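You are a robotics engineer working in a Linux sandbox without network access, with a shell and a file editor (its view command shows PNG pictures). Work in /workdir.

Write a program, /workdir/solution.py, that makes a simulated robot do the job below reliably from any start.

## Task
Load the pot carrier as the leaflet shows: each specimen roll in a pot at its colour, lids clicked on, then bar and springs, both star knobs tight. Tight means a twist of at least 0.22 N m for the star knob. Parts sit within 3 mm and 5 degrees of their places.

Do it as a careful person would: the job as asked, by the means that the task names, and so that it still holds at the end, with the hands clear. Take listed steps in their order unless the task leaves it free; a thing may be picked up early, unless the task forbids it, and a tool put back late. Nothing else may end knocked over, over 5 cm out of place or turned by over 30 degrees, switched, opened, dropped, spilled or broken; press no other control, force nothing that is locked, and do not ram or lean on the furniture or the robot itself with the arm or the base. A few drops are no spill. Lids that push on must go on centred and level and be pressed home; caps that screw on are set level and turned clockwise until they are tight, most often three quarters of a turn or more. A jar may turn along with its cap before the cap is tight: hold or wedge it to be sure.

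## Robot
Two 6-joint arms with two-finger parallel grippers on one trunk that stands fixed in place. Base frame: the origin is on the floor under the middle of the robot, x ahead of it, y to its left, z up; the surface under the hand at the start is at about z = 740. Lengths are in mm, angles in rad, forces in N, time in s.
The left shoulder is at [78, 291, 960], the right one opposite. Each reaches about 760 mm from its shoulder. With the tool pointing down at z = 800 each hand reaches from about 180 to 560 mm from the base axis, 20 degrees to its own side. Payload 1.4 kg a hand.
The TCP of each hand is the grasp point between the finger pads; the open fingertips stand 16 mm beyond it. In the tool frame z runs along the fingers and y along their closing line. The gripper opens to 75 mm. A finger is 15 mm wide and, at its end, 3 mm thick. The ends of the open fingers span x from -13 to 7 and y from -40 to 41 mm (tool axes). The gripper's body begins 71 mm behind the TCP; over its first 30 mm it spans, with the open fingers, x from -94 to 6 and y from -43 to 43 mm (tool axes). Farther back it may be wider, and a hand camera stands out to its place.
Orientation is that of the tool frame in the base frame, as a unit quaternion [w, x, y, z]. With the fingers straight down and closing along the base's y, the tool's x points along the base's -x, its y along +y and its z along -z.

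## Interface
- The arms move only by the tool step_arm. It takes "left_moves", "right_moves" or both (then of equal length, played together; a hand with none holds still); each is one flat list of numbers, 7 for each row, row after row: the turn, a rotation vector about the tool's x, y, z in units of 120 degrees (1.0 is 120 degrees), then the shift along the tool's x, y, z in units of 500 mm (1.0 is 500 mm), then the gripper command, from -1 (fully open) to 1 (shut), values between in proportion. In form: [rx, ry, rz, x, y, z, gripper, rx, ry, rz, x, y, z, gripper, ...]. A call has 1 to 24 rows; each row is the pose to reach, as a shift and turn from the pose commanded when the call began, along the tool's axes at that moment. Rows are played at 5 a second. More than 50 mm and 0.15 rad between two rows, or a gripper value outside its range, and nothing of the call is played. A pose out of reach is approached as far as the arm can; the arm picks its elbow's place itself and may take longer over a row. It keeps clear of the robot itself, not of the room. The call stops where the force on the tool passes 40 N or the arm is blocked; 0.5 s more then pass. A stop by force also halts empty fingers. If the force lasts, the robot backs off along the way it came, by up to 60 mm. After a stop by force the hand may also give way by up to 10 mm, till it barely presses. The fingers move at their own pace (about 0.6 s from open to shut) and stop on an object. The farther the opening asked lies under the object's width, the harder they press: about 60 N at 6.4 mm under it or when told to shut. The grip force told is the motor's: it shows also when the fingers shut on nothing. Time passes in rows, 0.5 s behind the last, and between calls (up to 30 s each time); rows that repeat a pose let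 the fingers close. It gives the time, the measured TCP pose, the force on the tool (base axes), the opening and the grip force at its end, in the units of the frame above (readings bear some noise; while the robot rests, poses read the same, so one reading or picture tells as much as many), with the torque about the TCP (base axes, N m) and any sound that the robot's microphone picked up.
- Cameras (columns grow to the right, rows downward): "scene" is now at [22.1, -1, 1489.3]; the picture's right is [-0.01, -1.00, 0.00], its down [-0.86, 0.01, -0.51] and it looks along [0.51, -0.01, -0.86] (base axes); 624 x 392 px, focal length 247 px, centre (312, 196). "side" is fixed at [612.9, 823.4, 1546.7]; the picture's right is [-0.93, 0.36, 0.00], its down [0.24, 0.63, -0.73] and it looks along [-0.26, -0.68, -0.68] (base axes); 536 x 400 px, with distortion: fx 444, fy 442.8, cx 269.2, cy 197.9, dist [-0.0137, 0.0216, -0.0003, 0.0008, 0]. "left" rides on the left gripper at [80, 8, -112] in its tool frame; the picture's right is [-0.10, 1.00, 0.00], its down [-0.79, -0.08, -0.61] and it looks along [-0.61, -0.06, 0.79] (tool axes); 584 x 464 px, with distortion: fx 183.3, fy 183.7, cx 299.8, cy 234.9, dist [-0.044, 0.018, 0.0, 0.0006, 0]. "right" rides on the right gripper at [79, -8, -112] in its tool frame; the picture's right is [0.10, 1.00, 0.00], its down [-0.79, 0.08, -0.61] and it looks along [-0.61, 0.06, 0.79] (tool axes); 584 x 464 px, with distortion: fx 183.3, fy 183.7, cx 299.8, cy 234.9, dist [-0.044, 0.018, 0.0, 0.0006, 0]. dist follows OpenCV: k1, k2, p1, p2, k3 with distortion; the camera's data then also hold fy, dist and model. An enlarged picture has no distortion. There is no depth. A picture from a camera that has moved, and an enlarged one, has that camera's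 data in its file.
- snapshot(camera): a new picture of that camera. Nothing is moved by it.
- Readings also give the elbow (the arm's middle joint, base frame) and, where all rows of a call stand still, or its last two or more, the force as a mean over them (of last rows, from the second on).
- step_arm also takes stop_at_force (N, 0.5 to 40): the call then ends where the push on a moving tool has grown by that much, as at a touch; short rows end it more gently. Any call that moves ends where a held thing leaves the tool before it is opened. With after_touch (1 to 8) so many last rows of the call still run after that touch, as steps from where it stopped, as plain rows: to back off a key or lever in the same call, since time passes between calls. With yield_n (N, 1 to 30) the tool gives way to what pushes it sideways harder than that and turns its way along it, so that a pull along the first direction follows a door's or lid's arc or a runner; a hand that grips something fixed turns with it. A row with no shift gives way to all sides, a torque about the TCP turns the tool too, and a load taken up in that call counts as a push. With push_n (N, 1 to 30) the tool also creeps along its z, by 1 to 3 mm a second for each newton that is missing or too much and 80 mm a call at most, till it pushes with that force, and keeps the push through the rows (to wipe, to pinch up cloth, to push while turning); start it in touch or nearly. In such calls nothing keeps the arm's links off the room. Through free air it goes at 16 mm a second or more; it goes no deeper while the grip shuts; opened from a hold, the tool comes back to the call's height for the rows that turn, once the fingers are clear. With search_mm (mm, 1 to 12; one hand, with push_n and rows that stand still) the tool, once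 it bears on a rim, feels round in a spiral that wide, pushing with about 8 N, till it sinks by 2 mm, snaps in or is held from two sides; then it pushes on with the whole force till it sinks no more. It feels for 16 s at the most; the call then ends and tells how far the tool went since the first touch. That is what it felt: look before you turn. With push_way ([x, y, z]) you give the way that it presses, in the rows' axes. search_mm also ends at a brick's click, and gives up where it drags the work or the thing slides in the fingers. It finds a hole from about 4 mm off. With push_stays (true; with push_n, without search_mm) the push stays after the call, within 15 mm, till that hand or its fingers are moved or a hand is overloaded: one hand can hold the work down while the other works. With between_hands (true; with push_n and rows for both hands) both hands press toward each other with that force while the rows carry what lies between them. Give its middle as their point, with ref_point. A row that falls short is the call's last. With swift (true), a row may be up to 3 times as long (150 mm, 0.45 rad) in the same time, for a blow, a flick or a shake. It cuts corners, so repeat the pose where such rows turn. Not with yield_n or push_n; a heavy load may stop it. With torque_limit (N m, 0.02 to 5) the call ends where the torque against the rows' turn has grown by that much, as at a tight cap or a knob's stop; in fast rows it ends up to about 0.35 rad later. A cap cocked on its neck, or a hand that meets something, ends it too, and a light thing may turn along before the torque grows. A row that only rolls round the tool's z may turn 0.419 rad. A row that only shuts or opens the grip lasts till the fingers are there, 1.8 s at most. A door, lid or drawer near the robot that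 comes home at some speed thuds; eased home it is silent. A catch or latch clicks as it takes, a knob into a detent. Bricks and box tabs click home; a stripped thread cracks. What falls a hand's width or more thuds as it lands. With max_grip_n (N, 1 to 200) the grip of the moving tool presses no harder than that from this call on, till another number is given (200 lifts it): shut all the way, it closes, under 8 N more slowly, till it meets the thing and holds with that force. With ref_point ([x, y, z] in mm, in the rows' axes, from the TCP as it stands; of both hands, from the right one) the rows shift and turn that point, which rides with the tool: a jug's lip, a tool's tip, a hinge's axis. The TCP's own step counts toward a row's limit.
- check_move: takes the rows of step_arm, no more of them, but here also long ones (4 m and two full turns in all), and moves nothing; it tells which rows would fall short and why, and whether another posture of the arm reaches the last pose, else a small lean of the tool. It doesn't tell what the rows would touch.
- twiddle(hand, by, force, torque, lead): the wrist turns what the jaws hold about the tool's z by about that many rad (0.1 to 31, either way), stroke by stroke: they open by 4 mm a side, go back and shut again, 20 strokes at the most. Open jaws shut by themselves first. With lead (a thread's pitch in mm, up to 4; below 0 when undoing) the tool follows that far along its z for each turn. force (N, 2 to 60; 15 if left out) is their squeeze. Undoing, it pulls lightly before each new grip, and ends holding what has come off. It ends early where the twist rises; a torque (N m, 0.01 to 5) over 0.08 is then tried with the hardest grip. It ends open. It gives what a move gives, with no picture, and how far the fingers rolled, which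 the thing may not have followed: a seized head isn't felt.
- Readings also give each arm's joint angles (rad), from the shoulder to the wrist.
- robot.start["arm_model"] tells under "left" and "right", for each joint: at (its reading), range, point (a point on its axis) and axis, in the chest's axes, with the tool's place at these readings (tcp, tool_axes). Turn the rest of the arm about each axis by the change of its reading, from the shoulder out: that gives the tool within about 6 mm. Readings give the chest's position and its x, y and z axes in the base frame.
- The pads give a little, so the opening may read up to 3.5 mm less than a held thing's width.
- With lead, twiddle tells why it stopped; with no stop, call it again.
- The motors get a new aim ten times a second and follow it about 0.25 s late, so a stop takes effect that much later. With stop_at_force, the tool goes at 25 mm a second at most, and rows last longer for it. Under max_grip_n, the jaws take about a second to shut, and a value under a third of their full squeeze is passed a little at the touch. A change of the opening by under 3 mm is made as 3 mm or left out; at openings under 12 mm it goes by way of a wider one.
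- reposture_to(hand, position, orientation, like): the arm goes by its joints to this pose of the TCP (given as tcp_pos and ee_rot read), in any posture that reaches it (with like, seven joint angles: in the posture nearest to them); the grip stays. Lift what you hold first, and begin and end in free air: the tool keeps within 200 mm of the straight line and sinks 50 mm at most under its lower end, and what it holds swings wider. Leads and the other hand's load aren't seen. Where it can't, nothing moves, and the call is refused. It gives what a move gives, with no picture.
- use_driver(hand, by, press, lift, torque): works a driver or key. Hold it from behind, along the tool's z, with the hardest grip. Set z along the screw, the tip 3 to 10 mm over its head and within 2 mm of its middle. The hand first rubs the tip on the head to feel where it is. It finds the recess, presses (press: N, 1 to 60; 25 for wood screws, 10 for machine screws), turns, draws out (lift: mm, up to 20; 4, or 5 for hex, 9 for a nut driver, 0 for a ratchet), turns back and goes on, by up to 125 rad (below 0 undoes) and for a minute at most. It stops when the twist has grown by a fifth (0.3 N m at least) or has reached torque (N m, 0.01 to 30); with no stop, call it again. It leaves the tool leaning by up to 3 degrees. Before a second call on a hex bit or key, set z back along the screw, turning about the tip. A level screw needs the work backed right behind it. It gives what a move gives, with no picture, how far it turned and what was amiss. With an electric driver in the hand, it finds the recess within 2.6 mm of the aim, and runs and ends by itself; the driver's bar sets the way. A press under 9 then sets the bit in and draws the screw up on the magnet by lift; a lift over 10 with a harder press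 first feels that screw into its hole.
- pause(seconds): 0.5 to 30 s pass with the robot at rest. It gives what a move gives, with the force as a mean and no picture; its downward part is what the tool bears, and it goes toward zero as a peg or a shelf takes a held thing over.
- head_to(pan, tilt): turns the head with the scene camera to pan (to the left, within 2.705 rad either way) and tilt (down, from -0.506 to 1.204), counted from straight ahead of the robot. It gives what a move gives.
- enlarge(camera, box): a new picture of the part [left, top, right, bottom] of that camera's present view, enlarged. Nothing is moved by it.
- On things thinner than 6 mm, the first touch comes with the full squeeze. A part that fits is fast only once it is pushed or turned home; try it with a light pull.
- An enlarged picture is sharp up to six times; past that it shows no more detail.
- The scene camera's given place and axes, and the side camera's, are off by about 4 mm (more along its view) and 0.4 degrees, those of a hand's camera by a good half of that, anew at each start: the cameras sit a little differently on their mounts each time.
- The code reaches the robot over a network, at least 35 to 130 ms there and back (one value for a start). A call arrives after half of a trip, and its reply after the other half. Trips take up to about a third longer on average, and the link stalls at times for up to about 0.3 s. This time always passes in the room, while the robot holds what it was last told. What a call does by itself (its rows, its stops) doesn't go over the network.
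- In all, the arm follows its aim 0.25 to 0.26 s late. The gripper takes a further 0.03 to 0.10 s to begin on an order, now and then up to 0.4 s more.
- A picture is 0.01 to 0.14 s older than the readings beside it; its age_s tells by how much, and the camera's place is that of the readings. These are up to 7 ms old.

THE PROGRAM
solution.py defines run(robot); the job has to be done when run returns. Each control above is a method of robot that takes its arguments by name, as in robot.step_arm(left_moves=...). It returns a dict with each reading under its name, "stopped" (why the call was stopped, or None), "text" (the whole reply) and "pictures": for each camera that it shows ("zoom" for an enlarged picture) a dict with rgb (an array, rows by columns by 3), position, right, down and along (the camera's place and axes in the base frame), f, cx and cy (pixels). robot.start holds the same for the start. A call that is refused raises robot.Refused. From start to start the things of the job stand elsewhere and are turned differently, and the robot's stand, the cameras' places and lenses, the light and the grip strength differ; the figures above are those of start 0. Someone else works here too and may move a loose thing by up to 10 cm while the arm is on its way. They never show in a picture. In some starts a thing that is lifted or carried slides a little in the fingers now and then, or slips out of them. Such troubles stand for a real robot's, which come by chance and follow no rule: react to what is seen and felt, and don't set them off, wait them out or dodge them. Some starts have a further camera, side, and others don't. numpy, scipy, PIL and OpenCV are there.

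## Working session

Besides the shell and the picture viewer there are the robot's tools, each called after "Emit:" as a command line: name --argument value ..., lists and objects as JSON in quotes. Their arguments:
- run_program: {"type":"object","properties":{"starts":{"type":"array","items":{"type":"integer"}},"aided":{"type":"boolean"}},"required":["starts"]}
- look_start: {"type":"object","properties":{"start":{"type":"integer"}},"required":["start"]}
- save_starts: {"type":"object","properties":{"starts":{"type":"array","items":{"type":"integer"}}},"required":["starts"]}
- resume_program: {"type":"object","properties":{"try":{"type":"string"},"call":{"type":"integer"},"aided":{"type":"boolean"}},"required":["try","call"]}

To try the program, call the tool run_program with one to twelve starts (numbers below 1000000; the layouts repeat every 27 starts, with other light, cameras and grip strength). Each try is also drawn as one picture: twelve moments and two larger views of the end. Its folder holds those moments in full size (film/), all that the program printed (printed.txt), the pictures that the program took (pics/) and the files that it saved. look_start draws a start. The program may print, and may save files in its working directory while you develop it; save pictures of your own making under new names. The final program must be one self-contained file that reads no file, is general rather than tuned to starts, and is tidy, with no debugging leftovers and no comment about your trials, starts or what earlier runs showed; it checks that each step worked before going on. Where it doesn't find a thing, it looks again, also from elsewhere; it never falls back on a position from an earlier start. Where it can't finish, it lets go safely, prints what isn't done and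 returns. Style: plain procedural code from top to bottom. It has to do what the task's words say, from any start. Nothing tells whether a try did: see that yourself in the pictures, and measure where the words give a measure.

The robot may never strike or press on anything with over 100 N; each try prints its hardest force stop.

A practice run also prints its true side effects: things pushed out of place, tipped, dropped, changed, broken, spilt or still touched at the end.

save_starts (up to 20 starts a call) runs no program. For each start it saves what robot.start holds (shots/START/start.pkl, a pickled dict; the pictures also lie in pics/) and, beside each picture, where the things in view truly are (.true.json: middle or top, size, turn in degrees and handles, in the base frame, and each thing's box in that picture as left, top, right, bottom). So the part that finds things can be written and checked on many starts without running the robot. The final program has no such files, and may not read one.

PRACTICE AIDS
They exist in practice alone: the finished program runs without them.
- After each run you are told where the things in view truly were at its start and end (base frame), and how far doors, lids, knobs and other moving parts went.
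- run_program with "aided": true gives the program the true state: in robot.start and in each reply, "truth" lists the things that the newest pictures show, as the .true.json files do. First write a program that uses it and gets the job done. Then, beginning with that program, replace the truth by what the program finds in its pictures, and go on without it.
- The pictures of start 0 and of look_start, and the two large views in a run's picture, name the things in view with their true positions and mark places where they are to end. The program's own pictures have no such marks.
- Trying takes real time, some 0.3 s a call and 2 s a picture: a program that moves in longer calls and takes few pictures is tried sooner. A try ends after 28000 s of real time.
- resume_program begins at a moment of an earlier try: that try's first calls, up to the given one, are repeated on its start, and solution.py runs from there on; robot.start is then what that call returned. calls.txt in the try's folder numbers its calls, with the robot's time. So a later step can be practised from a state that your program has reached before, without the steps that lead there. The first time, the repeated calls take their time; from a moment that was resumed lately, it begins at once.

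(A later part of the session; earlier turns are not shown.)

```bash
cd /workdir; cat src/e_plan.py
```

```text
# ----------------------------------------------------------------------------
# Planning: which hand takes a part how, and by which way it travels
# ----------------------------------------------------------------------------

MARGINS = (2, 4.5, 8, 14)  # clearances (mm) that are told apart
CROWDING = (np.inf, 3.0, 1.0, 0.3, 12.0)  # price of coming nearer than each; the last is for touching clutter
PAD = 10.0  # parts are held this far beyond the TCP
BACK_OFF = 42.0  # the open hand comes and goes by this much along its fingers
GRIP = {  # height of the pads on the part, opening of the hand, squeeze (N), mass (kg)
    "pot": (62.0, 60.0, 45, 0.16), "roll": (55.0, 46.0, 15, 0.005), "lid": (10.5, 67.0, 30, 0.02),
    "spring": (13.5, 32.0, 15, 0.008), "knob": (18.5, 50.0, 50, 0.015), "bar": (10.0, 40.0, 60, 0.38),
}
OUTWARD, ANY_LEAN = range(0, 80, 5), range(-50, 80, 5)  # degrees by which the fingers may lean away from the robot
FINGERTIP = block((-7, 6), (-3, 3), [16.5])
KEEP_OUT = ((-200, -434, 0), (164, 434, 124))  # the robot keeps its hands this far off its own platform

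failed_holds = {}  # per part: the tool poses with which handling it went wrong


def note_clutter(heights):
    """Keep a map of foreign things for each margin; what has not been seen may hide something as high as a pot."""
    room["posts"] = apply(where("carrier"), block(POST_X, [0], [POST_TOP]))
    fine = cv2.resize(np.nan_to_num(heights, nan=SIZE["pot"][1]).astype(np.uint8), None, fx=CELL, fy=CELL, interpolation=cv2.INTER_NEAREST)
    room["clutter"] = np.array([np.zeros_like(fine)] + [cv2.dilate(fine, np.ones((2 * int(margin) + 5,) * 2, np.uint8))
                                                        for margin in MARGINS[1:]] + [cv2.dilate(fine, np.ones((5, 5), np.uint8))])


def relief(*without, with_pots=False):
    """Height maps (1 mm cells) of all that stands on the bench, one for each margin; with_pots counts the rings as filled."""
    maps = room["clutter"].copy()
    solids = [(shift(z=TABLE), KEEP_OUT)]
    solids += [(where("carrier"), (x, 0, SIZE["lid"][0], PLATE_TOP, BAR_SEAT)) for x in RING_X if with_pots]
    solids += [(where(name), solid) for name in things if name not in without and things[name]["parent"] not in SIDE
               for solid in things[name]["solids"]]
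    for layer, margin in zip(maps, MARGINS):
        drawn = np.zeros_like(layer)
        for corners in sorted((apply(frame, corners_of(solid, margin)) for frame, solid in solids), key=lambda c: c[:, 2].max()):
            hull = cv2.convexHull((8 * (corners[:, :2] - BENCH[0, 0]))[:, ::-1].round().astype(np.int32))
            cv2.fillConvexPoly(drawn, hull, int(np.clip(round(corners[:, 2].max() - TABLE), 0, 255)), shift=3)
        np.maximum(layer, drawn, out=layer)
    return maps


def skin(low, high, spacing):
    """Points on the faces of a box."""
    points = block(*[np.linspace(a, b, int(np.ceil((b - a) / spacing)) + 1) for a, b in zip(low, high)])
    return points[np.any(np.isclose(points, low) | np.isclose(points, high), 1)]


def hand_points(hand, opening):
    """Points on the fingers, and on the body, wrist and camera of a hand, in its tool frame."""
    finger = []
    for z in (16, 11, 6, 0, -7, -14, -22, -30, -38, -46, -52, -62):
        low, high, thick = (np.interp(-z, -FINGER[:, 0], FINGER[:, column]) for column in (1, 2, 3))
        ring = skin((low, 0, z - 1), (high, thick, z + 1), 7 if z > -25 else 11)
        finger.append(ring[np.isclose(ring[:, 2], z + 1) & (np.isclose(ring[:, 0], low) | np.isclose(ring[:, 0], high)
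                                                            | np.isclose(ring[:, 1], 0) | np.isclose(ring[:, 1], thick))] - UP)
    finger = np.vstack(finger) + [0, opening / 2, 0]
    lens = np.array([89, 9 * SIDE[hand], -127])
    wrist = np.vstack([circle(radius, z, -44, count=14) for radius, z in
                       ((33, -100), (33, -120), (48, -140), (50, -166), (45, -195), (45, -222), (45, -250))])
    stalk = np.vstack([skin(place - 9, place + 9, 18) for place in np.linspace([-5, 0, -135], lens, 6)])
    body = np.vstack([skin((-96, -45, -88), (8, 45, -60), 14), skin(lens - 17, lens + 17, 9), stalk, wrist])
    return np.vstack([finger, finger * [1, -1, 1], body])


def held_points(hand):
    """Points on whatever a hand holds, in its tool frame."""
    points = [np.zeros((0, 3))]
    for name, thing in things.items():
        if thing["parent"] == hand and thing["kind"] in SIZE:
            radius, height = SIZE[thing["kind"]]
            rings = [(r, z) for r in np.arange(radius, 0, -7) for z in (0, height)] + [(radius, z) for z in np.arange(10, height, 10)]
            surface = (skin(*thing["solids"][0], 7) if thing["kind"] == "bar"
                       else np.vstack([circle(r, z, count=int(r) + 1) for r, z in rings]))
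            points.append(apply(inverse(where(hand)) @ where(name), surface))
    return np.vstack(points)


def cells_under(maps, points):
    """Where these points lie in a flattened height map."""
    rows, columns = (np.clip(points[..., axis] - BENCH[0, 0, axis] + 0.5, 0, maps.shape[axis + 1] - 1).astype(np.int32) for axis in (0, 1))
    return rows * maps.shape[2] + columns


def crowding(maps, tools, points):
    """For each tool pose, the price of how near these points on the tool come to other things."""
    tools, price = np.asarray(tools, np.float32), np.zeros(len(tools))
    placed = points.astype(np.float32) @ tools[:, :3, :3].transpose(0, 2, 1) + tools[:, None, :3, 3]
    cells = cells_under(maps, placed)
    for layer, charge in zip(maps, CROWDING):
        hit = np.any(layer.ravel()[cells] > np.minimum(placed[..., 2] - TABLE, 255), 1)
        price[hit] = np.maximum(price[hit], charge)
    return price


def elbow_room(hand, tools):
    """How much nearer (mm) the hand may come to the arm's own shoulder in these poses, and the wrist to the thin posts."""
    places = tools[..., :2, :] @ [[0, 89], [0, 0], [0, -127], [1, 1]] - shoulder(hand)[:2, None]
    spare = np.min(np.linalg.norm(places, axis=-2) - (148, 108))
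    wrist, along = tools[..., :3, :] @ [-44, 0, -166, 1], tools[..., :3, 2]
    if "posts" in room and wrist[..., 2].min() < TABLE + POST_TOP + 100:
        outward = unit((wrist - shoulder(hand)) * [1, 1, 0])
        link = 74 * unit(outward * np.sum(outward * along, -1, keepdims=True) + along * UP)
        spine = wrist + np.array([50 * along, 25 * along, 0 * link, -link / 2, -link, -link - 35 * outward, -link - 70 * outward])
        gaps = np.maximum(spine[..., None, :] - room["posts"], [-np.inf, -np.inf, 0])
        spare = min(spare, np.linalg.norm(gaps, axis=-1).min() - 38)
    return spare


def strain(hand, tool):
    """Price of a tool pose for the arm: it rises towards the joint stops, the stretched arm and the shoulder."""
    q = joints_for(hand, tool)
    spare = -1 if q is None else joint_room(q - value((hand, "offset")))
    if spare < 0.04 or q[2] < STRAIGHT + 0.16 or elbow_room(hand, tool) < 10:
        return np.inf
    return 4 * max(0.3 - spare, 0) + 4 * max(STRAIGHT + 0.65 - q[2], 0) + 30 * max(STRAIGHT + LEAST_BEND - q[2], 0)


def pinch(point, yaw, lean, cant=0.0):
    """The tool pose that has this point between its pads."""
    return hand_pose(point, yaw, lean, cant) @ shift(z=-PAD)


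def grip_prices(hand, maps, tools, opening, rise):
    """Price of coming to each of these poses along the fingers and of leaving it upwards (or the reverse)."""
    ways = np.array([[tool, tool @ shift(z=-BACK_OFF / 3), tool @ shift(z=-BACK_OFF / 1.5), tool @ shift(z=-BACK_OFF),
                      shift(z=rise / 2) @ tool, shift(z=rise) @ tool] for tool in tools])
    price = np.array([strain(hand, way[0]) for way in ways], float)
    for index in np.flatnonzero(np.isfinite(price)):
        price[index] = max(price[index], strain(hand, ways[index, 3]), strain(hand, ways[index, 5]))
    points = hand_points(hand, opening)
    for stage in range(ways.shape[1]):
        alive = np.flatnonzero(np.isfinite(price))
        if len(alive):
            price[alive] += crowding(maps, ways[alive, stage], points) * (0.5 if stage == 0 else 0.15)
    return price


def grip_pose(kind, frame, yaw, lean):
    """The tool pose for holding a round part: the fingers close square to its axis, and their tips stay off the bench."""
    if abs(frame[2, 2]) < 0.95:
        yaw += wrap(2 * (np.arctan2(frame[1, 2], frame[0, 2]) - yaw)) / 2
    far = max(lean - 0.96, 0) if kind == "pot" and frame[2, 2] > 0.95 else 0  # by the rim, to keep the camera off the bench
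    tool = pinch(apply(frame, [0, 0, GRIP[kind][0] + 40 * far]), yaw, lean) @ shift(z=-10 * far)
    return shift(z=max(TABLE + 2.5 - apply(tool, FINGERTIP)[:, 2].min(), 0)) @ tool


def grips_at(maps, kind, frame, rise, hands=tuple(SIDE), leans=OUTWARD):
    """The ways to hold a round part in a pose: per hand and angle of the part in it, the least price, its yaw and its lean."""
    options, axis = {}, frame[:3, 2]
    for hand in hands:
        ahead = bearing(hand, frame[:3, 3])
        yaws = ahead + np.radians(np.arange(-108, 109, 12)) if abs(axis[2]) > 0.95 else np.arctan2(axis[1], axis[0]) + np.array([0, np.pi])
        for lean in np.radians(leans):
            prices = grip_prices(hand, maps, [grip_pose(kind, frame, yaw, lean) for yaw in yaws], GRIP[kind][1], rise)
            for yaw, price in zip(yaws, prices + 0.25 * wrap(yaws - ahead) ** 2 + 0.8 * lean**2):
                tilt = np.arctan2(axis @ turn(2, yaw)[:, 0], axis[2]) if axis[2] < 0.95 else 0
                key = hand, 5 * round(np.degrees(wrap(lean + tilt)) / 5)
                if price < options.get(key, (np.inf,))[0]:
                    options[key] = price, yaw, lean
    return options


def mistrust(name, tool):
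    """Extra price of a tool pose that is turned much like one that has failed with this part."""
    return 1.5 * sum(np.trace(tool[:3, :3].T @ other[:3, :3]) > 2.975 for other in failed_holds.get(name, []))


def cheapest(options):
    return min(options.values(), default=(np.inf,))[0]


def best_carry(taking, leaving):
    """The cheapest (price, hand, yaw and lean for taking, yaw and the part's tilt for leaving) that suits both ends."""
    both = [(price + leaving[hand, angle][0], hand, (yaw, lean), (leaving[hand, angle][1], angle - np.degrees(leaving[hand, angle][2])))
            for (hand, angle), (price, yaw, lean) in taking.items() if (hand, angle) in leaving]
    return min(both, default=(np.inf, None, None, None))


def stopovers(maps, kind, hands):
    """A few places among the parts, handy for these hands, with room to set down one more."""
    space = 4 * cv2.distanceTransform((maps[1:].max(0)[::4, ::4] == 0).astype(np.uint8), cv2.DIST_L2, 5)
    places, chosen = apply(where("carrier"), block(range(-390, 391, 30), range(-180, 61, 30), [0])), []
    free = sample_at(space, (places[:, 1::-1] - BENCH[0, 0, ::-1]) / 4)
    awkward = [sum((distance_from(hand, place) - 400) ** 2 for hand in hands) ** 0.5 for place in places] - 3 * np.minimum(free, 70)
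    for index in np.argsort(awkward):
        if free[index] > SIZE[kind][0] + 16 and all(np.linalg.norm(places[index] - other) > 55 for other in chosen):
            chosen.append(places[index])
    return chosen[:6]


def plan_carry(name, goal, rise):
    """How to take a round part towards its goal: price, hand, yaw and lean, and a pose to set it down in on the way (or None)."""
    kind, maps, fallen = things[name]["kind"], relief(name), tilt_of(name) > 18
    leans = ANY_LEAN if fallen else OUTWARD
    taking = {key: (price + mistrust(name, grip_pose(kind, where(name), yaw, lean)), yaw, lean)
              for key, (price, yaw, lean) in grips_at(maps, kind, where(name), 12, leans=leans).items()}
    blindness = 25 if kind == "lid" else 12  # at a great lean the camera sees little of the goal, and a lid only edge on
    leaving = {key: (price + blindness * max(lean - 0.65, 0), yaw, lean)
               for key, (price, yaw, lean) in grips_at(maps, kind, pose(position=goal), rise).items()}
    plans = [(*best_carry(taking, leaving)[:3], None)]
    if taking and leaving and plans[0][0] > cheapest(taking) + cheapest(leaving) + 3.5:
        hands = {min(taking, key=taking.get)[0], min(leaving, key=leaving.get)[0]}
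        for place in stopovers(maps, kind, hands):
            standing = grips_at(maps, kind, resting(kind, place), 12, hands, leans)
            stops = [(standing, best_carry(standing, leaving)[0])]
            for yaw in bearing(min(hands), place) + np.radians(range(0, 360, 90) if fallen else []):
                lying = grips_at(maps, kind, resting(kind, place, yaw, 90), 12, hands, leans)
                stops.append((lying, min(best_carry(lying, leaving)[0], best_carry(lying, standing)[0] + stops[0][1] + 2) + 2))
            for options, onward in stops:
                price, hand, take, leave = best_carry(taking, options)
                plans.append((price + onward + 2, hand, take, leave and resting(kind, place, *leave)))
    return min(plans, key=lambda plan: plan[0])


def lifted(hand, tool, rise, back=0.0):
    """Joint angles for a tool pose raised, and drawn in towards the shoulder by at least this much, to stay in reach."""
    inward = unit((shoulder(hand) - tool[:3, 3])[:2])
    for distance in np.arange(back, 260, 10):
        moved = shift(*(distance * inward), rise) @ tool
        if strain(hand, moved) < 2:
            return joints_for(hand, moved)
    return None


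def between(first, second, step):
    """Joint angles on the straight way from first to second, about step mm apart at the hand."""
    count = int(np.ceil(np.linalg.norm((second - first) * [520, 480, 400, 280, 250, 200]) / step)) + 1
    return np.linspace(first, second, count + 1)[1:]


def plan_way(hand, start, goal, opening):
    """The corners, in joint angles, of a low way between two poses that keeps the hand and its load clear."""
    maps, points = relief(), np.vstack([hand_points(hand, opening), held_points(hand)])
    ends = [tool_pose(hand, q) for q in (start, goal)]
    best = np.inf, None
    least = min(end[2, 3] for end in ends)
    if not arms[hand]["load"]:  # an empty hand passes over any part, wherever that may have got to
        least = max(least, TABLE + 95 - min((points @ end[2, :3]).min() for end in ends))
    for swung, back, level in itertools.product((None, 0, 1), (0, 70, 140), np.arange(least, max(least + 1, 1140), 18)):
        corners = [q if level <= end[2, 3] and not back else lifted(hand, end, max(level - end[2, 3], 0), back)
                   for q, end in zip((start, goal), ends)]
        if any(corner is None for corner in corners):
            continue
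        swing = [] if swung is None else [np.r_[corners[1 - swung][0], corners[swung][1:]]]  # in the posture of one end
        corners = [start, corners[0], *swing, corners[1], goal]
        price = level / 2000 + back / 500 + 0.25 * len(swing)
        for number in (*range(1, len(corners) - 1), 0):
            if price < best[0]:
                way = np.array([tool_pose(hand, q) for q in between(corners[number], corners[number + 1], 9)])
                from_ends = np.min([np.linalg.norm(way[:, :3, 3] - end[:3, 3], axis=1) for end in ends], 0)
                charge = np.minimum(crowding(maps, way, points), 100) * np.clip(from_ends / 30, 0.02, 1)
                price += charge.max() * (4 if 0 < number < len(corners) - 2 else 1) + 50 * (elbow_room(hand, way) < 0)
        best = min(best, (price, corners), key=lambda way: way[0])
    return best


def plan_low_way(hand, goal):
    """Tool poses that carry a load round other things rather than over them, so that it has not far to fall; or None."""
    start, maps = where(hand), relief()
    points, ends = np.vstack([hand_points(hand, arms[hand]["opening"]), held_points(hand)]), np.array([start[:2, 3], goal[:2, 3]])
    first, last = (turn(2, -bearing(hand, end[:3, 3])) @ end[:3, :3] for end in (start, goal))
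    twist, tools = vector_of(first.T @ last), []
    places = np.vstack([ends, block(*[np.arange(low - 150, high + 150, 10) for low, high in np.sort(ends, 0).T])])
    for place in places:
        distances = np.linalg.norm(place - ends, axis=1) + 1e-6
        tool = pose(turn(2, bearing(hand, place)) @ first @ rotation_of(twist * distances[0] / distances.sum()), [*place, 0])
        placed, layer = apply(tool, points), maps[np.searchsorted((10, 20, 35), distances.min())]
        tools.append(shift(z=TABLE + np.max(np.maximum(layer.ravel()[cells_under(maps, placed)], 14) - placed[:, 2])) @ tool)
    levels, depth = np.array(tools)[:, 2, 3], (places - where("carrier")[:2, 3]) @ where("carrier")[:2, 1]
    prices = 1 + (levels - levels.min()) / 10 + 8 * (depth < BENCH_FRONT + 15) + [strain(hand, tool) for tool in tools]
    pairs = KDTree(places).query_pairs(23, output_type="ndarray")
    costs = (np.linalg.norm(places[pairs[:, 0]] - places[pairs[:, 1]], axis=1) + 0.1) * prices[pairs].mean(1)
    totals, onward = dijkstra(csr_matrix((costs, pairs.T), shape=(len(places),) * 2), False, 1, True)
    if not np.isfinite(totals[0]):
        return None
    nodes = [0]
    while nodes[-1] != 1:
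        nodes.append(onward[nodes[-1]])
    run = np.r_[0, np.cumsum(np.linalg.norm(np.diff(places[nodes], axis=0), axis=1))]
    needed = np.maximum(levels[nodes], np.r_[start[2, 3], np.zeros(len(nodes) - 2), goal[2, 3]])
    eased = np.max(needed - 1.5 * np.maximum(np.abs(run[:, None] - run) - 24, 0), 1)
    corners = [start, *[shift(z=level - levels[node]) @ tools[node] for node, level in zip(nodes, eased)], goal]
    way = [tool for pair in zip(corners, corners[1:]) for tool in poses_between(*pair, 12, 0.08)]
    return [*way, goal] if all(np.isfinite(strain(hand, tool)) for tool in way[1:]) else None


def touch_options(maps, point, hands=tuple(SIDE), swings=(0,)):
    """Prices, hands and tool poses for putting the shut fingertips on a point from above."""
    options = []
    for hand in hands:
        tools = []
        for swing, tilt, roll in np.radians(block(swings, range(0, 71, 5), range(-135, 136, 45))):
            rotation = turn(2, bearing(hand, point) + swing) @ turn(1, -tilt) @ POINT_DOWN @ turn(2, roll)
            share = np.exp(-2 * (FINGERTIP - FINGERTIP.mean(0)) @ rotation[2])
            tools.append(pose(rotation, point - rotation @ (share @ FINGERTIP / share.sum())))
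        prices = grip_prices(hand, maps, [shift(z=3) @ tool for tool in tools], 0, 20)
        options += [(price, hand, tool) for price, tool in zip(prices, tools) if np.isfinite(price)]
    return options


def drag_ways(maps, hand, start):
    """The best few shifts of a lid over the bench, priced by what is in the way and by how easily it is taken at the end."""
    inward, ways = np.r_[unit((shoulder(hand) - start)[:2]), 0], []
    for angle, length in itertools.product(np.radians(range(-120, 121, 20)), (40, 70, 100, 130, 170)):
        way = length * turn(2, angle) @ inward
        price = crowding(maps, [shift(*(start + share * way)) for share in np.linspace(0.2, 1, 9)], circle(SIZE["lid"][0], 1)).max()
        if np.isfinite(price):
            price += cheapest(grips_at(maps, "lid", on_bench(start + way), 12, [hand], range(10, 41, 5)))
            ways.append((price + 0.3 * abs(angle) + length / 200, way))
    return sorted(ways, key=lambda entry: entry[0])[:5]


def plan_drag(name, limit):
    """How to draw a lid to where it can be taken: the hand, its pose on the lid, and the shift; None if no way is under a price.

    The flat of a finger holds best, and best of all when it is hooked over the lid's trailing edge."""
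    maps, start = relief(name), on_bench(middle_of(name))[:3, 3]
    hand, best = nearer_hand(start), (limit, None)
    ways, fingers = drag_ways(relief(name, with_pots=True), hand, start), hand_points(hand, 0)
    for (way_price, way), (behind, charge) in itertools.product(ways, ((35, 0), (18, 1.0), (4, 1.6))):
        point = start - behind * unit(way) + SIZE["lid"][1] * UP
        for price, _, tool in touch_options(maps, point, [hand], range(-60, 61, 15)) if way_price + charge < best[0] else []:
            price += way_price + charge + 2 * abs(tool[2, 0]) + 0.7 * (1 + unit(tool[:2, 2]) @ unit(way[:2])) + mistrust(name, tool)
            if price < best[0]:
                moving = poses_between(shift(z=-3) @ tool, shift(*(way - 3 * UP)) @ tool, 10)
                price += crowding(maps, moving, fingers).max() + max(strain(hand, stage) for stage in moving[len(moving) // 3:])
                price += np.inf if elbow_room(hand, np.array(moving)) < 10 else 0
                best = min(best, (price, (hand, tool, way)), key=lambda plan: plan[0])
    if DEBUG: log('   drag plan', round(best[0], 2), best[1] and (best[1][2], 'behind', round((start - apply(best[1][1], [0, 0, 16])) @ unit(best[1][2])), 'tilt', np.degrees(np.arccos(-best[1][1][2, 2])).round(), np.degrees(joints_for(hand, best[1][1])).round()))
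    return best[1]


def bar_grip(flip, lean):
    """The tool pose for taking the lying bar; its far finger keeps to the middle of the gap before the carrier."""
    frame = where("bar")
    frame = frame if frame[:3, 0] @ where("carrier")[:3, 0] > 0 else frame @ pose(turn(2, np.pi))
    gap = solid_distance(things["carrier"]["solids"][-1], apply(inverse(where("carrier")), frame[:3, 3])) - SIZE["bar"][0]
    aside = max(GRIP["bar"][1] / 2 - SIZE["bar"][0] - max(gap - 3, 3) / 2, 0)
    return frame @ pinch([0, -aside, GRIP["bar"][0]], flip, lean)


def over_posts(height, cant, flip):
    """A pose of the bar on the posts' line, its top rolled towards the robot."""
    return where("carrier") @ shift(z=height) @ pose(turn(0, cant) @ turn(2, flip))


def plan_bar():
    """The hand, the way round and the lean by which the bar gets over the posts with the least cant."""
    lying, bare, best = relief("bar"), relief("bar"), (np.inf, None)
    for layer, margin in zip(lying, MARGINS):
        layer[layer <= PLATE_TOP + margin + 1] = 0
    cants = np.radians(np.arange(0, 16))
    for hand, flip, lean in itertools.product(SIDE, (0, np.pi), np.radians(np.arange(-28, 45, 4))):
        grip = pinch(GRIP["bar"][0] * UP, 0, lean)
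        taking = grip_prices(hand, lying, [bar_grip(flip, lean)], GRIP["bar"][1], 12)[0]
        leaving = grip_prices(hand, bare, [over_posts(BAR_SEAT, cant, flip) @ grip for cant in cants], GRIP["bar"][1], POST_TOP + 4 - BAR_SEAT)
        price = taking + leaving + 30 * cants + 2 * lean**2 + mistrust("bar", bar_grip(flip, lean))
        best = min(best, (price.min(), (hand, flip, lean, cants[price.argmin()])), key=lambda plan: plan[0])
    if DEBUG: log('bar plan', round(best[0], 2), best[1] and (best[1][0], np.degrees(best[1][1:])))
    require(best[1], "the bar is out of reach")
    return best[1]


def easy_run(prices, limit):
    """The first and the last index of the run of prices under a limit that holds the lowest."""
    first = last = prices.argmin()
    while first > 0 and prices[first - 1] < limit:
        first -= 1
    while last < len(prices) - 1 and prices[last + 1] < limit:
        last += 1
    return first, last


def plan_strokes(name):
    """The hand and the lean that can turn a knob on its post farthest, and the least and the greatest yaw."""
    maps, point, plans = relief(name), where(name)[:3, 3] + GRIP["knob"][0] * UP, []
    for hand, lean in itertools.product(SIDE, np.radians(np.arange(0, 66, 5))):
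        yaws = bearing(hand, point) + np.radians(np.arange(-108, 109, 9))
        prices = grip_prices(hand, maps, [pinch(point, yaw, lean) for yaw in yaws], GRIP["knob"][1], 8)
        if np.isfinite(prices.min()):
            first, last = easy_run(prices, max(prices.min() + 0.7, 1.2))
            plans.append((prices.min() + lean - (yaws[last] - yaws[first]), hand, lean, yaws[first], yaws[last]))
    require(plans, f"the {name} is out of reach")
    if DEBUG: log('stroke plan', round(min(plans)[0], 2), min(plans)[1], np.degrees(min(plans)[2:]))
    return min(plans)[1:]
```

```bash
cd /workdir; cat src/f_motion.py; cat dev/plantest.py
```

```text
# ----------------------------------------------------------------------------
# Moving and looking
# ----------------------------------------------------------------------------

LAG = np.radians([0.17, 0.17, 0.14, 0.11, 0.08, 0.07])  # friction holds each joint at least this far behind its aim
STIFFNESS = np.array([80, 80, 80, 10, 10, 10.0])  # N m per rad
WRIST_TORQUE = 0.85  # N m; a wrist joint that has to hold much more counts as blocked
WIDEST = 75.0
HEAD_TILT = 0.97

link = {}  # the robot, the last reply with readings, and the number of snaps heard


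def read_joints(reply, hand):
    angles, side = reply[hand + "_joint angles"], SIDE[hand]
    q = np.array([-side * angles[0], angles[1], angles[3] - np.pi / 2, angles[4] - np.pi / 2,
                  side * (angles[5] - np.pi / 2), side * angles[6]])
    finer = solve_joints(hand, pose(forward(hand, q)[:3, :3], reply[hand + "_tcp_pos"]))
    return q if finer is None else finer


def take_in(reply):
    link["reply"] = reply
    link["snaps"] += any(line.startswith("heard") and ("snap" in line or "click" in line) for line in reply["text"].splitlines())
    for hand in SIDE:
        q = read_joints(reply, hand)
        if np.abs(q - arms[hand]["read"]).max() > 0.0008:
            note_joints(hand, q)
        arms[hand]["opening"] = reply[hand + "_gripper_width"]
    return reply


def connect(robot):
    link.update(robot=robot, reply=robot.start, snaps=0)
    for hand in SIDE:
        q, opening = read_joints(robot.start, hand), robot.start[hand + "_gripper_width"]
        arms[hand] = {"read": q, "q": q, "goal": q, "aim": forward(hand, q), "sag": np.zeros(6), "way": np.zeros(6),
                      "opening": opening, "asked": WIDEST, "load": 0.0}
        HAND_CAMERA[hand] = inverse(forward(hand, q)) @ make_view(hand, robot.start["pictures"][hand])["pose"]
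    start_belief()


def motor_angles(hand, q):
    """The angles that the motors have to read for the joints to stand truly at q."""
    return q - joint_errors(hand, q)[0] - value((hand, "play"))


def joints_now(hand):
    return arms[hand]["q"] + joint_errors(hand, arms[hand]["q"])[0] + value((hand, "play"))


def send(hand, aims, **options):
    """Play commanded tool poses; returns the last reply."""
    arm = arms[hand]
    aims = [step for first, second in zip([arm["aim"], *aims], aims) for step in poses_between(first, second, 45, 0.14)]
    for first in range(0, len(aims), 24):
        steps = [inverse(arm["aim"]) @ aim for aim in aims[first:first + 24]]
        rows = [[*vector_of(step[:3, :3]) / np.radians(120), *step[:3, 3] / 500, 1 - 2 * arm["asked"] / WIDEST] for step in steps]
        reply = take_in(link["robot"].step_arm(**{hand + "_moves": np.ravel(rows).tolist()}, **options))
        arm["aim"] = aims[first:first + 24][-1]
        if DEBUG: trace(hand, len(rows), options, reply)
        if reply["stopped"] or "out of reach" in reply["text"]:
            reply["stopped"] = True
            arm.update(aim=forward(hand, arm["read"]), goal=arm["q"], sag=np.zeros(6), way=np.zeros(6))
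            break
    return reply


def levers(hand, q):
    """Joint torques per unit of force (N) and of torque (N m) that the pads exert."""
    tool, points, axes = chain(hand, q)
    return np.hstack([np.cross(axes, apply(tool, [0, 0, PAD]) - points) / 1000, axes])


def give(hand, q, push):
    """How far the aims must lie beyond the joints to bear the load and push down, aslant if the wrist is too weak."""
    per_newton = levers(hand, q)[:, :3]
    slant = np.zeros(2)
    if push * np.abs(per_newton[3:5, 2]).max() > WRIST_TORQUE:
        slant = np.linalg.lstsq(per_newton[3:5, :2], per_newton[3:5, 2])[0] * (push - WRIST_TORQUE / np.abs(per_newton[3:5, 2]).max())
    return per_newton @ [*slant, 9.81 * arms[hand]["load"] - push] / STIFFNESS


def drive(hand, path, free=True, push=0.0):
    """Take the motors through these angles, pushing down with a force; in free air their sag is learnt anew."""
    arm, aims, last = arms[hand], [], arms[hand]["q"] if free else arms[hand]["goal"]
    for goal in path:
        arm["way"] = np.clip(arm["way"] + 0.55 * (goal - last) / LAG, -1, 1)
        aim = goal + arm["sag"] + LAG * arm["way"] + give(hand, goal, push)
        aims.append(forward(hand, np.clip(aim, JOINT_LOW + 0.03, JOINT_HIGH - 0.03)))
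        last = goal
    arm["goal"] = last
    reply = send(hand, [*aims, aims[-1]])
    require(not (free and reply["stopped"] and ("blocked" in reply["text"] or "its limit" in reply["text"])), f"the {hand} arm has met something")
    behind = [goal - arm["read"] for goal in path if abs(goal[0] - arm["read"][0]) > 0.012]
    if free and behind and not reply["stopped"]:
        arm["q"] = arm["read"] + BACKLASH * np.sign(behind[-1])
    if free:
        arm["sag"] = np.clip(arm["sag"] + 0.28 * (arm["goal"] - arm["q"]), -0.06, 0.06)
    return reply


def glide(hand, corners, step=28):
    """Go through the air by straight stretches in joint angles, easing in and out of each."""
    path, corners = [], [joints_now(hand), *corners]
    for first, second in zip(corners, corners[1:]):
        if np.abs(second - first).max() > 0.01:
            shares = np.linspace(0, 1, len(between(first, second, step)) + 3)[1:]
            path += [motor_angles(hand, first + (second - first) * (share - 0.1 * np.sin(2 * np.pi * share))) for share in [*shares, 1]]
    require(not (path and drive(hand, path)["stopped"]), f"the {hand} arm was stopped on its way")


def follow(hand, tools, free=True, push=0.0):
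    """Take the tool through these poses, as far as it can reach."""
    path = itertools.takewhile(lambda q: joint_room(q) > -0.1, (joints_for(hand, tool) for tool in tools))
    return drive(hand, [motor_angles(hand, q) for q in path] or [arms[hand]["q"]], free, push)


def slide(hand, tool, step=6, free=True, push=0.0):
    """Move the tool in a straight line to a pose."""
    start = where(hand) if free else tool_pose(hand, arms[hand]["goal"] + joints_now(hand) - arms[hand]["q"])
    return follow(hand, poses_between(start, tool, step, 0.06), free, push)


def miss(hand, tool):
    """How far (mm) the pads are from where they would be at this pose; height and turn count less."""
    error = inverse(tool @ shift(z=PAD)) @ where(hand) @ shift(z=PAD)
    return np.linalg.norm([*(tool[:3, :3] @ error[:3, 3] * [1, 1, 0.6]), *(40 * vector_of(error[:3, :3]))])


def settle(hand, tool, tolerance=0.7):
    """Move to a pose nearby, and correct until the readings agree with it."""
    for attempt in range(7):
        if miss(hand, tool) < tolerance * (1 + 0.12 * attempt):
            break
        slide(hand, tool)
    if DEBUG: log('   settle', attempt, round(miss(hand, tool), 2))


def set_grip(hand, opening, **options):
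    arms[hand]["asked"] = opening
    return send(hand, [arms[hand]["aim"]] * (6 if options else 3), **options)


def picture(camera, box=None):
    """A new picture, or an enlarged part of one."""
    if box is None:
        view = make_view(camera, link["robot"].snapshot(camera=camera)["pictures"][camera])
    else:
        view = make_view(camera, link["robot"].enlarge(camera=camera, box=[float(edge) for edge in box])["pictures"]["zoom"])
    if camera in SIDE:
        q = solve_joints(camera, view["pose"] @ inverse(HAND_CAMERA[camera]))
        if q is not None and np.abs(q - arms[camera]["read"]).max() < 0.02:
            note_joints(camera, q)
    if DEBUG: record(view)
    return view


def box_around(view, places, radius):
    """The part of a picture, shaped like the whole, that shows these places; None if enlarging would gain little."""
    points = np.vstack([circle(radius, 0, count=12) + place for place in places])
    pixels = to_pixels(view, apply(inverse(camera_frame(view)[0]), points))
    low, high = np.clip(pixels.min(0), 0, view["size"]), np.clip(pixels.max(0), 0, view["size"])
    size = view["size"] * max(np.max((high - low) / view["size"]), 1 / 6)
    corner = np.clip((low + high - size) / 2, 0, view["size"] - size)
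    return [*corner, *(corner + size)] if size[0] < 0.75 * view["size"][0] else None


def look(hand, places, radius):
    """Fit the known parts to a hand's picture, then to an enlarged one of these places; returns how well each shows."""
    view = picture(hand)
    support = fit_view(view, list(things))
    if DEBUG: show(view)
    box = box_around(view, places, radius)
    if box is not None:
        view = picture(hand, box)
        closer = fit_view(view, list(things))
        if DEBUG: show(view)
        support = {name: closer[name] if closer[name][0] > 0.8 * support[name][0] else support[name] for name in support}
    if DEBUG: log('   look', view['number'], {n: tuple(np.round(s, 2).tolist()) for n, s in support.items() if s[0] > .3 and (s[1] < .6 or min(np.linalg.norm(where(n)[:3, 3] - p) for p in places) < 70)})
    return support


def turn_head(pan):
    if np.abs(np.array(link["reply"]["head pan, tilt"]) - [pan, HEAD_TILT]).max() > 0.03:
        take_in(link["robot"].head_to(pan=float(pan), tilt=HEAD_TILT))


def look_from_head(places, radius):
    """Fit the known parts to an enlarged picture of these places from the head; returns it, and how well each part shows."""
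    turn_head(np.arctan2(*where("carrier")[1::-1, 3]))
    view = picture("scene", box_around(picture("scene"), places, radius))
    support = fit_view(view, list(things))
    if DEBUG: show(view); log('   head', view['number'], {n: tuple(np.round(s, 2).tolist()) for n, s in support.items() if s[0] > .15 and (s[1] < .6 or things[n]['parent'] in SIDE)})
    return view, support


def travel(hand, q):
    """Go to these joint angles by a way that is clear of all that stands on the bench."""
    require(q is not None, f"the {hand} hand cannot get there")
    price, corners = plan_way(hand, joints_now(hand), q, max(arms[hand]["opening"], arms[hand]["asked"]))
    if DEBUG: log('   way', round(price, 2), corners and [forward(hand, c)[:3, 3].round().tolist() for c in corners])
    require(corners, f"the {hand} hand has no clear way")
    glide(hand, corners[1:])


def carry(hand, q):
    """Take a load to these joint angles, low over the bench if there is such a way."""
    way = None if q is None else plan_low_way(hand, tool_pose(hand, q))
    if DEBUG: log('   low way', way and [int(t[2, 3] - TABLE) for t in way[::3]])
    if way is None:
        travel(hand, q)
    else:
        require(not follow(hand, way)["stopped"], f"the {hand} arm was stopped on its way")
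from lib import *
from lay2 import truth
import json,lib
C=json.load(open('/workdir/dev/carriers.json'))
C.setdefault('11',C['5'])
def setup(s):
    for h in SIDE: arms[h]={'load':0.,'q':np.array([2.1*SIDE[h],0,.1,-.1,0,0]),'opening':75.}
    start_belief()
    x,y,a=C[str(s)];F=on_bench([x,y],a)
    add_thing('carrier','carrier',F,COLOURS)
    for k,t in enumerate(truth(s)):
        kind=kind_of(t['name']);add_thing('bar' if kind=='bar' else f'{kind}{k}',kind,on_bench(t['centre'],np.radians(t['yaw'])),(t['name'].split()[0],) if kind=='roll' else ())
    L=apply(inverse(F),np.dstack([BENCH,np.zeros(BENCH.shape[:2])]))
    note_clutter((((np.abs(L[...,0])<190)&(L[...,1]>150)&(L[...,1]<260))*250.))
    return F
def fake_pick(h,n,grip):
    kind=things[n]['kind'];T=grip_pose(kind,where(n),*grip);arms[h]['q']=motor_angles(h,joints_for(h,T));arms[h]['opening']=2*SIZE[kind][0]
    take_hold(h,n);arms[h]['q']=motor_angles(h,joints_for(h,shift(z=14)@T))
def fake_carry(h,n,frame,height):
    q=lifted(h,carrying(h,n,shift(z=height)@frame),12);w=q is not None and plan_low_way(h,tool_pose(h,q))
    rel=inverse(where(h))@where(n);arms[h]['load']=0;put(n,None,frame,np.zeros(6))
    if not w: return 'NOWAY'
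    z=np.array([(t@rel)[2,3]-TABLE for t in w]);return f'{np.median(z):.0f}/{len(w)}'
def bend(h,T): return round(np.degrees(joints_for(h,T)[2]-STRAIGHT))
if __name__=='__main__':
  for s in eval(sys.argv[1]):
    F=setup(s);t=time.time();out=[]
    for h in SIDE: value((h,'base'))[:2]-=float(sys.argv[2])*unit(F[:2,3])
    def drag(n,h,T,w): out.append(f"PRE{np.linalg.norm(w):.0f}b{bend(h,T)}");put(n,None,shift(*.95*w)@where(n),np.zeros(6))
    lib.drag=drag;draw_out_lids()
    for kind,z,rise in(('pot',12,22),('roll',50,46),('lid',85,11),('spring',113,35),('knob',139,9)):
        if kind=='spring' and 'bar' in things:
            try: b=plan_bar();out.append(f"bar:{b[0][0]}{np.degrees(b[2]):.0f}/{np.degrees(b[3]):.0f}b{bend(b[0],over_posts(148,b[3],b[1])@pinch(10*UP,0,b[2]))}")
            except RuntimeError: out.append('bar:INF')
            put('bar',None,F@shift(z=99),np.zeros(6))
        xs=RING_X[::-1] if kind=='pot' else RING_X if kind in('roll','lid') else POST_X
        left=loose(kind)
        for x in xs:
            if not left: break
            if kind=='roll':
                n=[n for n in left if things[n]['colours'][0]==COLOURS[RING_X.index(x)]]
                if not n: continue
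                n=n[0]
            else: n=easiest(left)
            left.remove(n);goal=apply(F,[x,0,z]);txt=kind[0]+':'
            for leg in range(5):
                p,h,grip,stop=plan_carry(n,goal,rise)
                lim=effort(n) if np.isfinite(p) else np.inf;d=kind=='lid' and lim>2.5 and plan_drag(n,lim+.5)
                if d:
                    txt+=f"[{p:.1f}]drag{np.linalg.norm(d[2]):.0f}b{bend(d[0],d[1])}t{np.degrees(np.arccos(-d[1][2,2])):.0f}>";put(n,None,shift(*.95*d[2])@where(n),np.zeros(6));continue
                txt+=f"{p:.1f}{h and h[0].upper()}{grip and round(np.degrees(grip[1]))}"
                if h and bend(h,grip_pose(kind,where(n),*grip))<27: txt+=f"b{bend(h,grip_pose(kind,where(n),*grip))}"
                if h is None: break
                fake_pick(h,n,grip)
                if stop is None:
                    y,pr=yaw_prices(h,n,goal,rise);b=bend(h,carrying(h,n,pose(turn(2,y[pr.argmin()]),goal+rise*UP)));txt+=f'B{b}' if b<27 else ''
                    txt+='!'*(fake_carry(h,n,pose(turn(2,y[pr.argmin()]),goal),rise)=='NOWAY');break
                txt+='!'*(fake_carry(h,n,stop,6)=='NOWAY')+'>'
            out.append(txt)
            put(n,None,pose(position=goal if kind!='roll' else apply(F,[x,0,14])),np.zeros(6))
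    if 'knob15' in things or any(t['kind']=='knob' for t in things.values()):
        n=[k for k,t in things.items() if t['kind']=='knob'][0]
        for x in POST_X:
            put(n,None,F@shift(x=x,z=136),np.zeros(6));b=plan_strokes(n);out.append(f"st:{b[0][0]}{np.degrees(b[1]):.0f}/{np.degrees(b[3]-b[2]):.0f}")
    print(s,round(time.time()-t),' '.join(out),flush=True)
```

```bash
cd /workdir; cat src/h_handle.py; cat dev/t10.py
```

```text
# ----------------------------------------------------------------------------
# Taking a part, setting it down, pressing and turning it
# ----------------------------------------------------------------------------

ASIDE = np.vstack([np.zeros((2, 3)), circle(1.2, 0, count=6)[[0, 3, 1, 4, 2, 5]], circle(2.3, 0, count=8)[[0, 4, 2, 6, 1, 5, 3, 7]]])
SLIDING = np.array([0.3, 0.05, 0.8, 0, 0.015, 0])  # how a part may shift in the fingers
TIGHT = 0.5  # N m as read, which leaves more than the 0.22 asked for after the joints' friction


def look_at(hand, name, *places):
    """Look at a part, and at further places, from a hand; returns how well the part shows where it is believed to be."""
    radius, height = SIZE[things[name]["kind"]]
    ends = [apply(where(name), [0, 0, z]) for z in (0, height)]
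    return look(hand, [*ends, *places], 120 if name == "bar" else radius + 16)[name]


def look_from_head_at(name):
    return look_from_head([middle_of(name)], 190 if name == "bar" else 80)[1][name]


def expect(hand, name):
    """Look at a part, and break off if it has got away; a loose one has to be in sight of the hand or the head."""
    support = look_at(hand, name)
    if name in loose() and support[0] < 0.25:
        support = look_from_head_at(name)
    if name in loose() and not (shows(support) and support[0] > 0.2):
        lose(name)
    require(name in things and shows(support), f"the {name} is not where it was")


def check_side(hand, name):
    """Break off if a lid lies the other way up than believed; its hollow side shows a dark wall inside the far rim."""
    view = picture(hand, box_around(picture(hand), [middle_of(name)], 45))
    camera = camera_frame(view)[0]
    top = on_bench(middle_of(name), np.arctan2(*(middle_of(name) - camera[:3, 3])[1::-1])) @ shift(z=middle_of(name)[2] + 8 - TABLE)
    arcs = np.array([circle(radius, 0)[np.arange(-7, 8)] for radius in (19.5, 21, 24, 25)])
    light = 1 - sample_at(channel(view, "dark"), to_pixels(view, apply(inverse(camera) @ top, arcs)))
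    ratio = np.median(light[:2].sum(0) / light[2:].sum(0))
    if DEBUG: log('   side', round(ratio, 2))
    if (ratio < 0.68) != (tilt_of(name) > 90):
        put(name, None, where(name) @ pose(turn(0, np.pi), SIZE["lid"][1] * UP), ON_TABLE)
        raise RuntimeError(f"the {name} lies the other way up")


def come_over(hand, name, tool_for, opening):
    """Bring the hand above a pose and then to it, looking at the part each time."""
    use(hand)
    arms[hand]["asked"] = opening
    lowest = apply(tool_for(), hand_points(hand, opening))[:, 2].min()
    travel(hand, lifted(hand, tool_for(), max(TABLE + 100 - lowest, 25)))
    if name in loose():
        unsettle(name, 2)
    expect(hand, name)
    watch_bench()
    slide(hand, tool_for(), 12)
    expect(hand, name)


def take_hold(hand, name):
    """Note that a part now rides in a hand: midway between the pads, and square to them."""
    tool, kind = where(hand), things[name]["kind"]
    across = tool[:3, 1]
    along = unit(np.cross(across, where(name)[:3, 2]))
    axes = np.array([along, across, np.cross(along, across)]).T
    pads = apply(tool, [0, 0, PAD])
    frame = pose(axes, pads + axes @ (axes.T @ (where(name)[:3, 3] - pads) * [1, 0, 1]))
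    if not is_raised(name):
        things[name]["home"] = at_rest(kind, frame)
    put(name, hand, inverse(tool) @ frame, [0.6, 0.7 if kind == "knob" else 0.25, 0.6, 0.006, 0.015, 0.008 * (kind == "bar")])
    arms[hand]["load"] = GRIP[kind][3]


def holds(hand, name):
    return abs(arms[hand]["opening"] - 2 * SIZE[things[name]["kind"]][0] + 1.5) < 5


def open_hand(hand, opening):
    """Stop bearing and pushing, then open."""
    arms[hand]["load"] = 0.0
    drive(hand, [arms[hand]["goal"]], free=False)
    set_grip(hand, opening)


def let_go(hand, name, parent, frame, sigmas):
    """Open the hand and draw it back, and note where the part is left."""
    open_hand(hand, GRIP[things[name]["kind"]][1])
    put(name, parent, inverse(where(parent)) @ frame, sigmas)
    slide(hand, where(hand) @ shift(z=-BACK_OFF))


def pick(hand, name, tool_for):
    """Take a part off the bench; the hold counts as failed until the part has got where it is to go."""
    kind = things[name]["kind"]
    failed_holds.setdefault(name, []).append(tool_for())
    come_over(hand, name, lambda: tool_for() @ shift(z=-BACK_OFF), GRIP[kind][1])
    if kind == "lid" and lies_flat(name):
        check_side(hand, name)
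    settle(hand, tool_for() @ shift(z=-(16 if kind == "bar" else BACK_OFF)), 0.7 if kind == "bar" else 2.0)
    slide(hand, tool_for(), free=False)
    require(miss(hand, tool_for()) < 7, f"the fingers did not get round the {name}")
    look_at(hand, name)
    if kind != "bar":
        settle(hand, tool_for(), 1.0)
    set_grip(hand, 0, max_grip_n=GRIP[kind][2])
    require(holds(hand, name), f"the fingers missed the {name}")
    take_hold(hand, name)
    slide(hand, shift(z=14) @ where(hand), 4)
    require(holds(hand, name), f"the {name} slipped out of the hand")
    if DEBUG: sabotage(hand, name)


def carrying(hand, name, frame):
    """The tool pose that puts the held part at a pose."""
    return frame @ inverse(where(name)) @ where(hand)


def yaw_prices(hand, name, place, rise):
    """Yaws at which a held round part could be stood at a place, and their prices."""
    offsets = np.radians(np.arange(-108, 109, 6))
    yaws = bearing(hand, place) + offsets
    tools = [carrying(hand, name, pose(turn(2, yaw), place + 2 * UP)) for yaw in yaws]
    prices = grip_prices(hand, relief(), tools, GRIP[things[name]["kind"]][1], rise - 2) + 0.25 * offsets**2
    if DEBUG: log('   yaw', round(np.degrees(offsets[prices.argmin()])), round(prices.min(), 2))
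    require(np.isfinite(prices.min()), f"the {name} cannot be set down as it is held")
    return yaws, prices


def look_at_held(hand, name, place):
    """See how a part lies in the fingers, and the place where it is to go."""
    for spread in (0.5, 4, 8):
        if not holds(hand, name):
            return
        loosen(name, spread * SLIDING)
        found = shows(look_at(hand, name, place))
        if DEBUG: log('   in hand', spread, found, value(name)[:3], np.degrees(value(name)[3:]))
        if found:
            break
    if name == "bar":
        for x in POST_X:
            look_from_head([apply(where("carrier"), [0.6 * x, -20, 110])], 110)


def line_up(hand, name, frame_for, height):
    """Hold a part at this height over its place, judged by looking at both."""
    for _ in range(3):
        settle(hand, carrying(hand, name, shift(z=height) @ frame_for()))
        look_at_held(hand, name, apply(frame_for(), [0, 0, height]))
        if miss(hand, carrying(hand, name, shift(z=height) @ frame_for())) < 1.5:
            break


def bring_over(hand, name, frame_for, height):
    """Carry a held part to this height over its place."""
    carry(hand, lifted(hand, carrying(hand, name, shift(z=height) @ frame_for()), 12))
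    loosen(name, SLIDING)
    look_at_held(hand, name, apply(frame_for(), [0, 0, height]))
    require(holds(hand, name), f"the {name} slipped out of the hand")


def height_over(name, frame):
    """How far a part is above a pose; of the bar, its higher end."""
    ends = block(POST_X if name == "bar" else [0], [0], [0])
    return np.max(apply(where(name), ends)[:, 2] - apply(frame, ends)[:, 2])


def insert(hand, name, frame_for, rim, push=1.5):
    """Bring a held part over its place and lower it past a rim of this height; where it catches, try a little aside."""
    bring_over(hand, name, frame_for, rim + 4)
    for number, aside in enumerate(ASIDE):
        if number % 4 == 0 or number == 1:
            line_up(hand, name, frame_for, rim + 4)
        tool = shift(*aside) @ carrying(hand, name, frame_for())
        settle(hand, shift(z=rim + 4) @ tool, 0.6)
        if not holds(hand, name):
            return  # it has slipped out right over its place; a look will tell whether it went in
        slide(hand, shift(z=rim - 8) @ tool, 3, free=False)
        if DEBUG: log('   peck', number, rim, (where(name) - frame_for())[:3, 3])
        if height_over(name, frame_for()) < rim - 2.5:
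            slide(hand, tool, 4, free=False)
            drive(hand, [arms[hand]["goal"]], free=False, push=push)
            if DEBUG: log('   down', (where(name) - frame_for())[:3, 3])
            if height_over(name, frame_for()) < (2.5 if rim < 10 else 4) or not holds(hand, name):
                return
        slide(hand, shift(z=rim + 4) @ tool, 4, free=False)
    raise RuntimeError(f"the {name} does not go in")


def set_down(hand, name, frame):
    """Put a held part down on the bench in a pose."""
    bring_over(hand, name, lambda: frame, 6)
    settle(hand, carrying(hand, name, shift(z=6) @ frame), 1.5)
    slide(hand, carrying(hand, name, shift(z=-1) @ frame), 3, free=False)
    drive(hand, [arms[hand]["goal"]], free=False, push=1)
    let_go(hand, name, None, at_rest(things[name]["kind"], where(name)), np.zeros(6))
    unsettle(name, 2)
    expect(hand, name)


def press_home(hand, snaps):
    """Push down harder and harder, unless the hand slides off; returns whether more than this number of snaps have been heard."""
    push, start = 0, where(hand)
    while push < 33 and link["snaps"] == snaps and np.linalg.norm((where(hand) - start)[:2, 3]) < 6.5:
        push += 3
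        if drive(hand, [arms[hand]["goal"]], free=False, push=push)["stopped"]:
            push = 0
            break
        if DEBUG: log('   push', push, link['reply'][hand + '_wrist_force'], (forward(hand, arms[hand]['q']) - forward(hand, arms[hand]['goal']))[:3, 3])
    for lighter in range(push - 8, -8, -8):
        drive(hand, [arms[hand]["goal"]], free=False, push=max(lighter, 0))
    return link["snaps"] > snaps


def touch(hand, name, tool):
    """Put the shut fingertips on a part, at a pose given for where the part is now believed to be."""
    offset = tool[:3, 3] - where(name)[:3, 3]
    tool_for = lambda height: pose(tool[:3, :3], where(name)[:3, 3] + offset + height * UP)
    come_over(hand, name, lambda: tool_for(12), 0)
    settle(hand, tool_for(5), 1.2)
    slide(hand, tool_for(-1), 3, free=False)
    drive(hand, [arms[hand]["goal"]], free=False, push=2)


def lift_off(hand):
    """Stop pushing and raise the hand a little."""
    drive(hand, [arms[hand]["goal"]], free=False)
    slide(hand, shift(z=25) @ where(hand))


def drag(name, hand, tool, way):
    """Draw a lid over the bench with the fingertips."""
    failed_holds.setdefault(name, []).append(tool)
    touch(hand, name, tool)
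    start = where(hand)
    slide(hand, shift(*way) @ start, 5, free=False, push=2)
    if DEBUG: log('   dragged', (where(hand) - start)[:3, 3], 'tip', apply(start, [0, 0, 16]) - where(name)[:3, 3])
    put(name, None, shift(*0.95 * (where(hand) - start)[:2, 3]) @ where(name), ON_TABLE * 10)
    lift_off(hand)
    expect(hand, name)
    if DEBUG: log('   lid off by', value(name)[:2])
    failed_holds[name].pop()


def turn_clockwise(hand, tool_at, yaw, last):
    """Turn a gripped knob from one yaw to another, in short steps once it resists; returns whether it is tight."""
    step, twists = 0.12, [0, 0]
    while yaw > last and min(twists[-2:]) < TIGHT:
        yaws = np.linspace(yaw, max(yaw - step, last), int(np.ceil(step / 0.125)) + 1)[1:]
        reply = follow(hand, [tool_at(stage) for stage in yaws], free=False, push=1.5)
        require(not reply["stopped"], "the hand was stopped while turning a knob")
        yaw, twists = yaws[-1], [*twists, reply[hand + "_moment"][2]]
        step = 0.3 if twists[-1] < 0.17 else 0.07 if twists[-1] < TIGHT else 0.01
    if DEBUG: log('   twists', np.array(twists[2:]), arms[hand]['opening'], exerted(hand))
    return min(twists[-2:]) >= TIGHT
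from lib import *
import lib
class R: pass
def bend(h,T): return round(np.degrees(joints_for(h,T)[2]-STRAIGHT))
for s in (77,131):
  for dx in (0,-8):
    for pots in (1,0):
        restore(f'/workdir/runs/026_start{s}/cp_load_lid36.pkl');failed_holds.clear()
        if s==131:
            cl=room['clutter'];S=pickle.load(open(f'/workdir/runs/026_start{s}/cp_load_pot108.pkl','rb'));room.update(pickle.loads(zlib.decompress(S['room']['z'])))
        room["posts"] = apply(where("carrier"), block(POST_X, [0], [POST_TOP]))
        value(('left','base'))[0]+=dx
        n=loose('lid')[0]
        if not pots:
            for k in [k for k in things if things[k]['parent'] not in (None,) and k!='carrier']: things[k]['solids']=[]
        d=plan_drag(n,np.inf)
        print(s,dx,'pots',pots,value(('left','base'))[:3].round(),middle_of(n).round(),d and (d[2].round(),'bend',bend(d[0],d[1]),'tilt',round(np.degrees(np.arccos(-d[1][2,2]))),np.degrees(joints_for(d[0],d[1])).round()))
```

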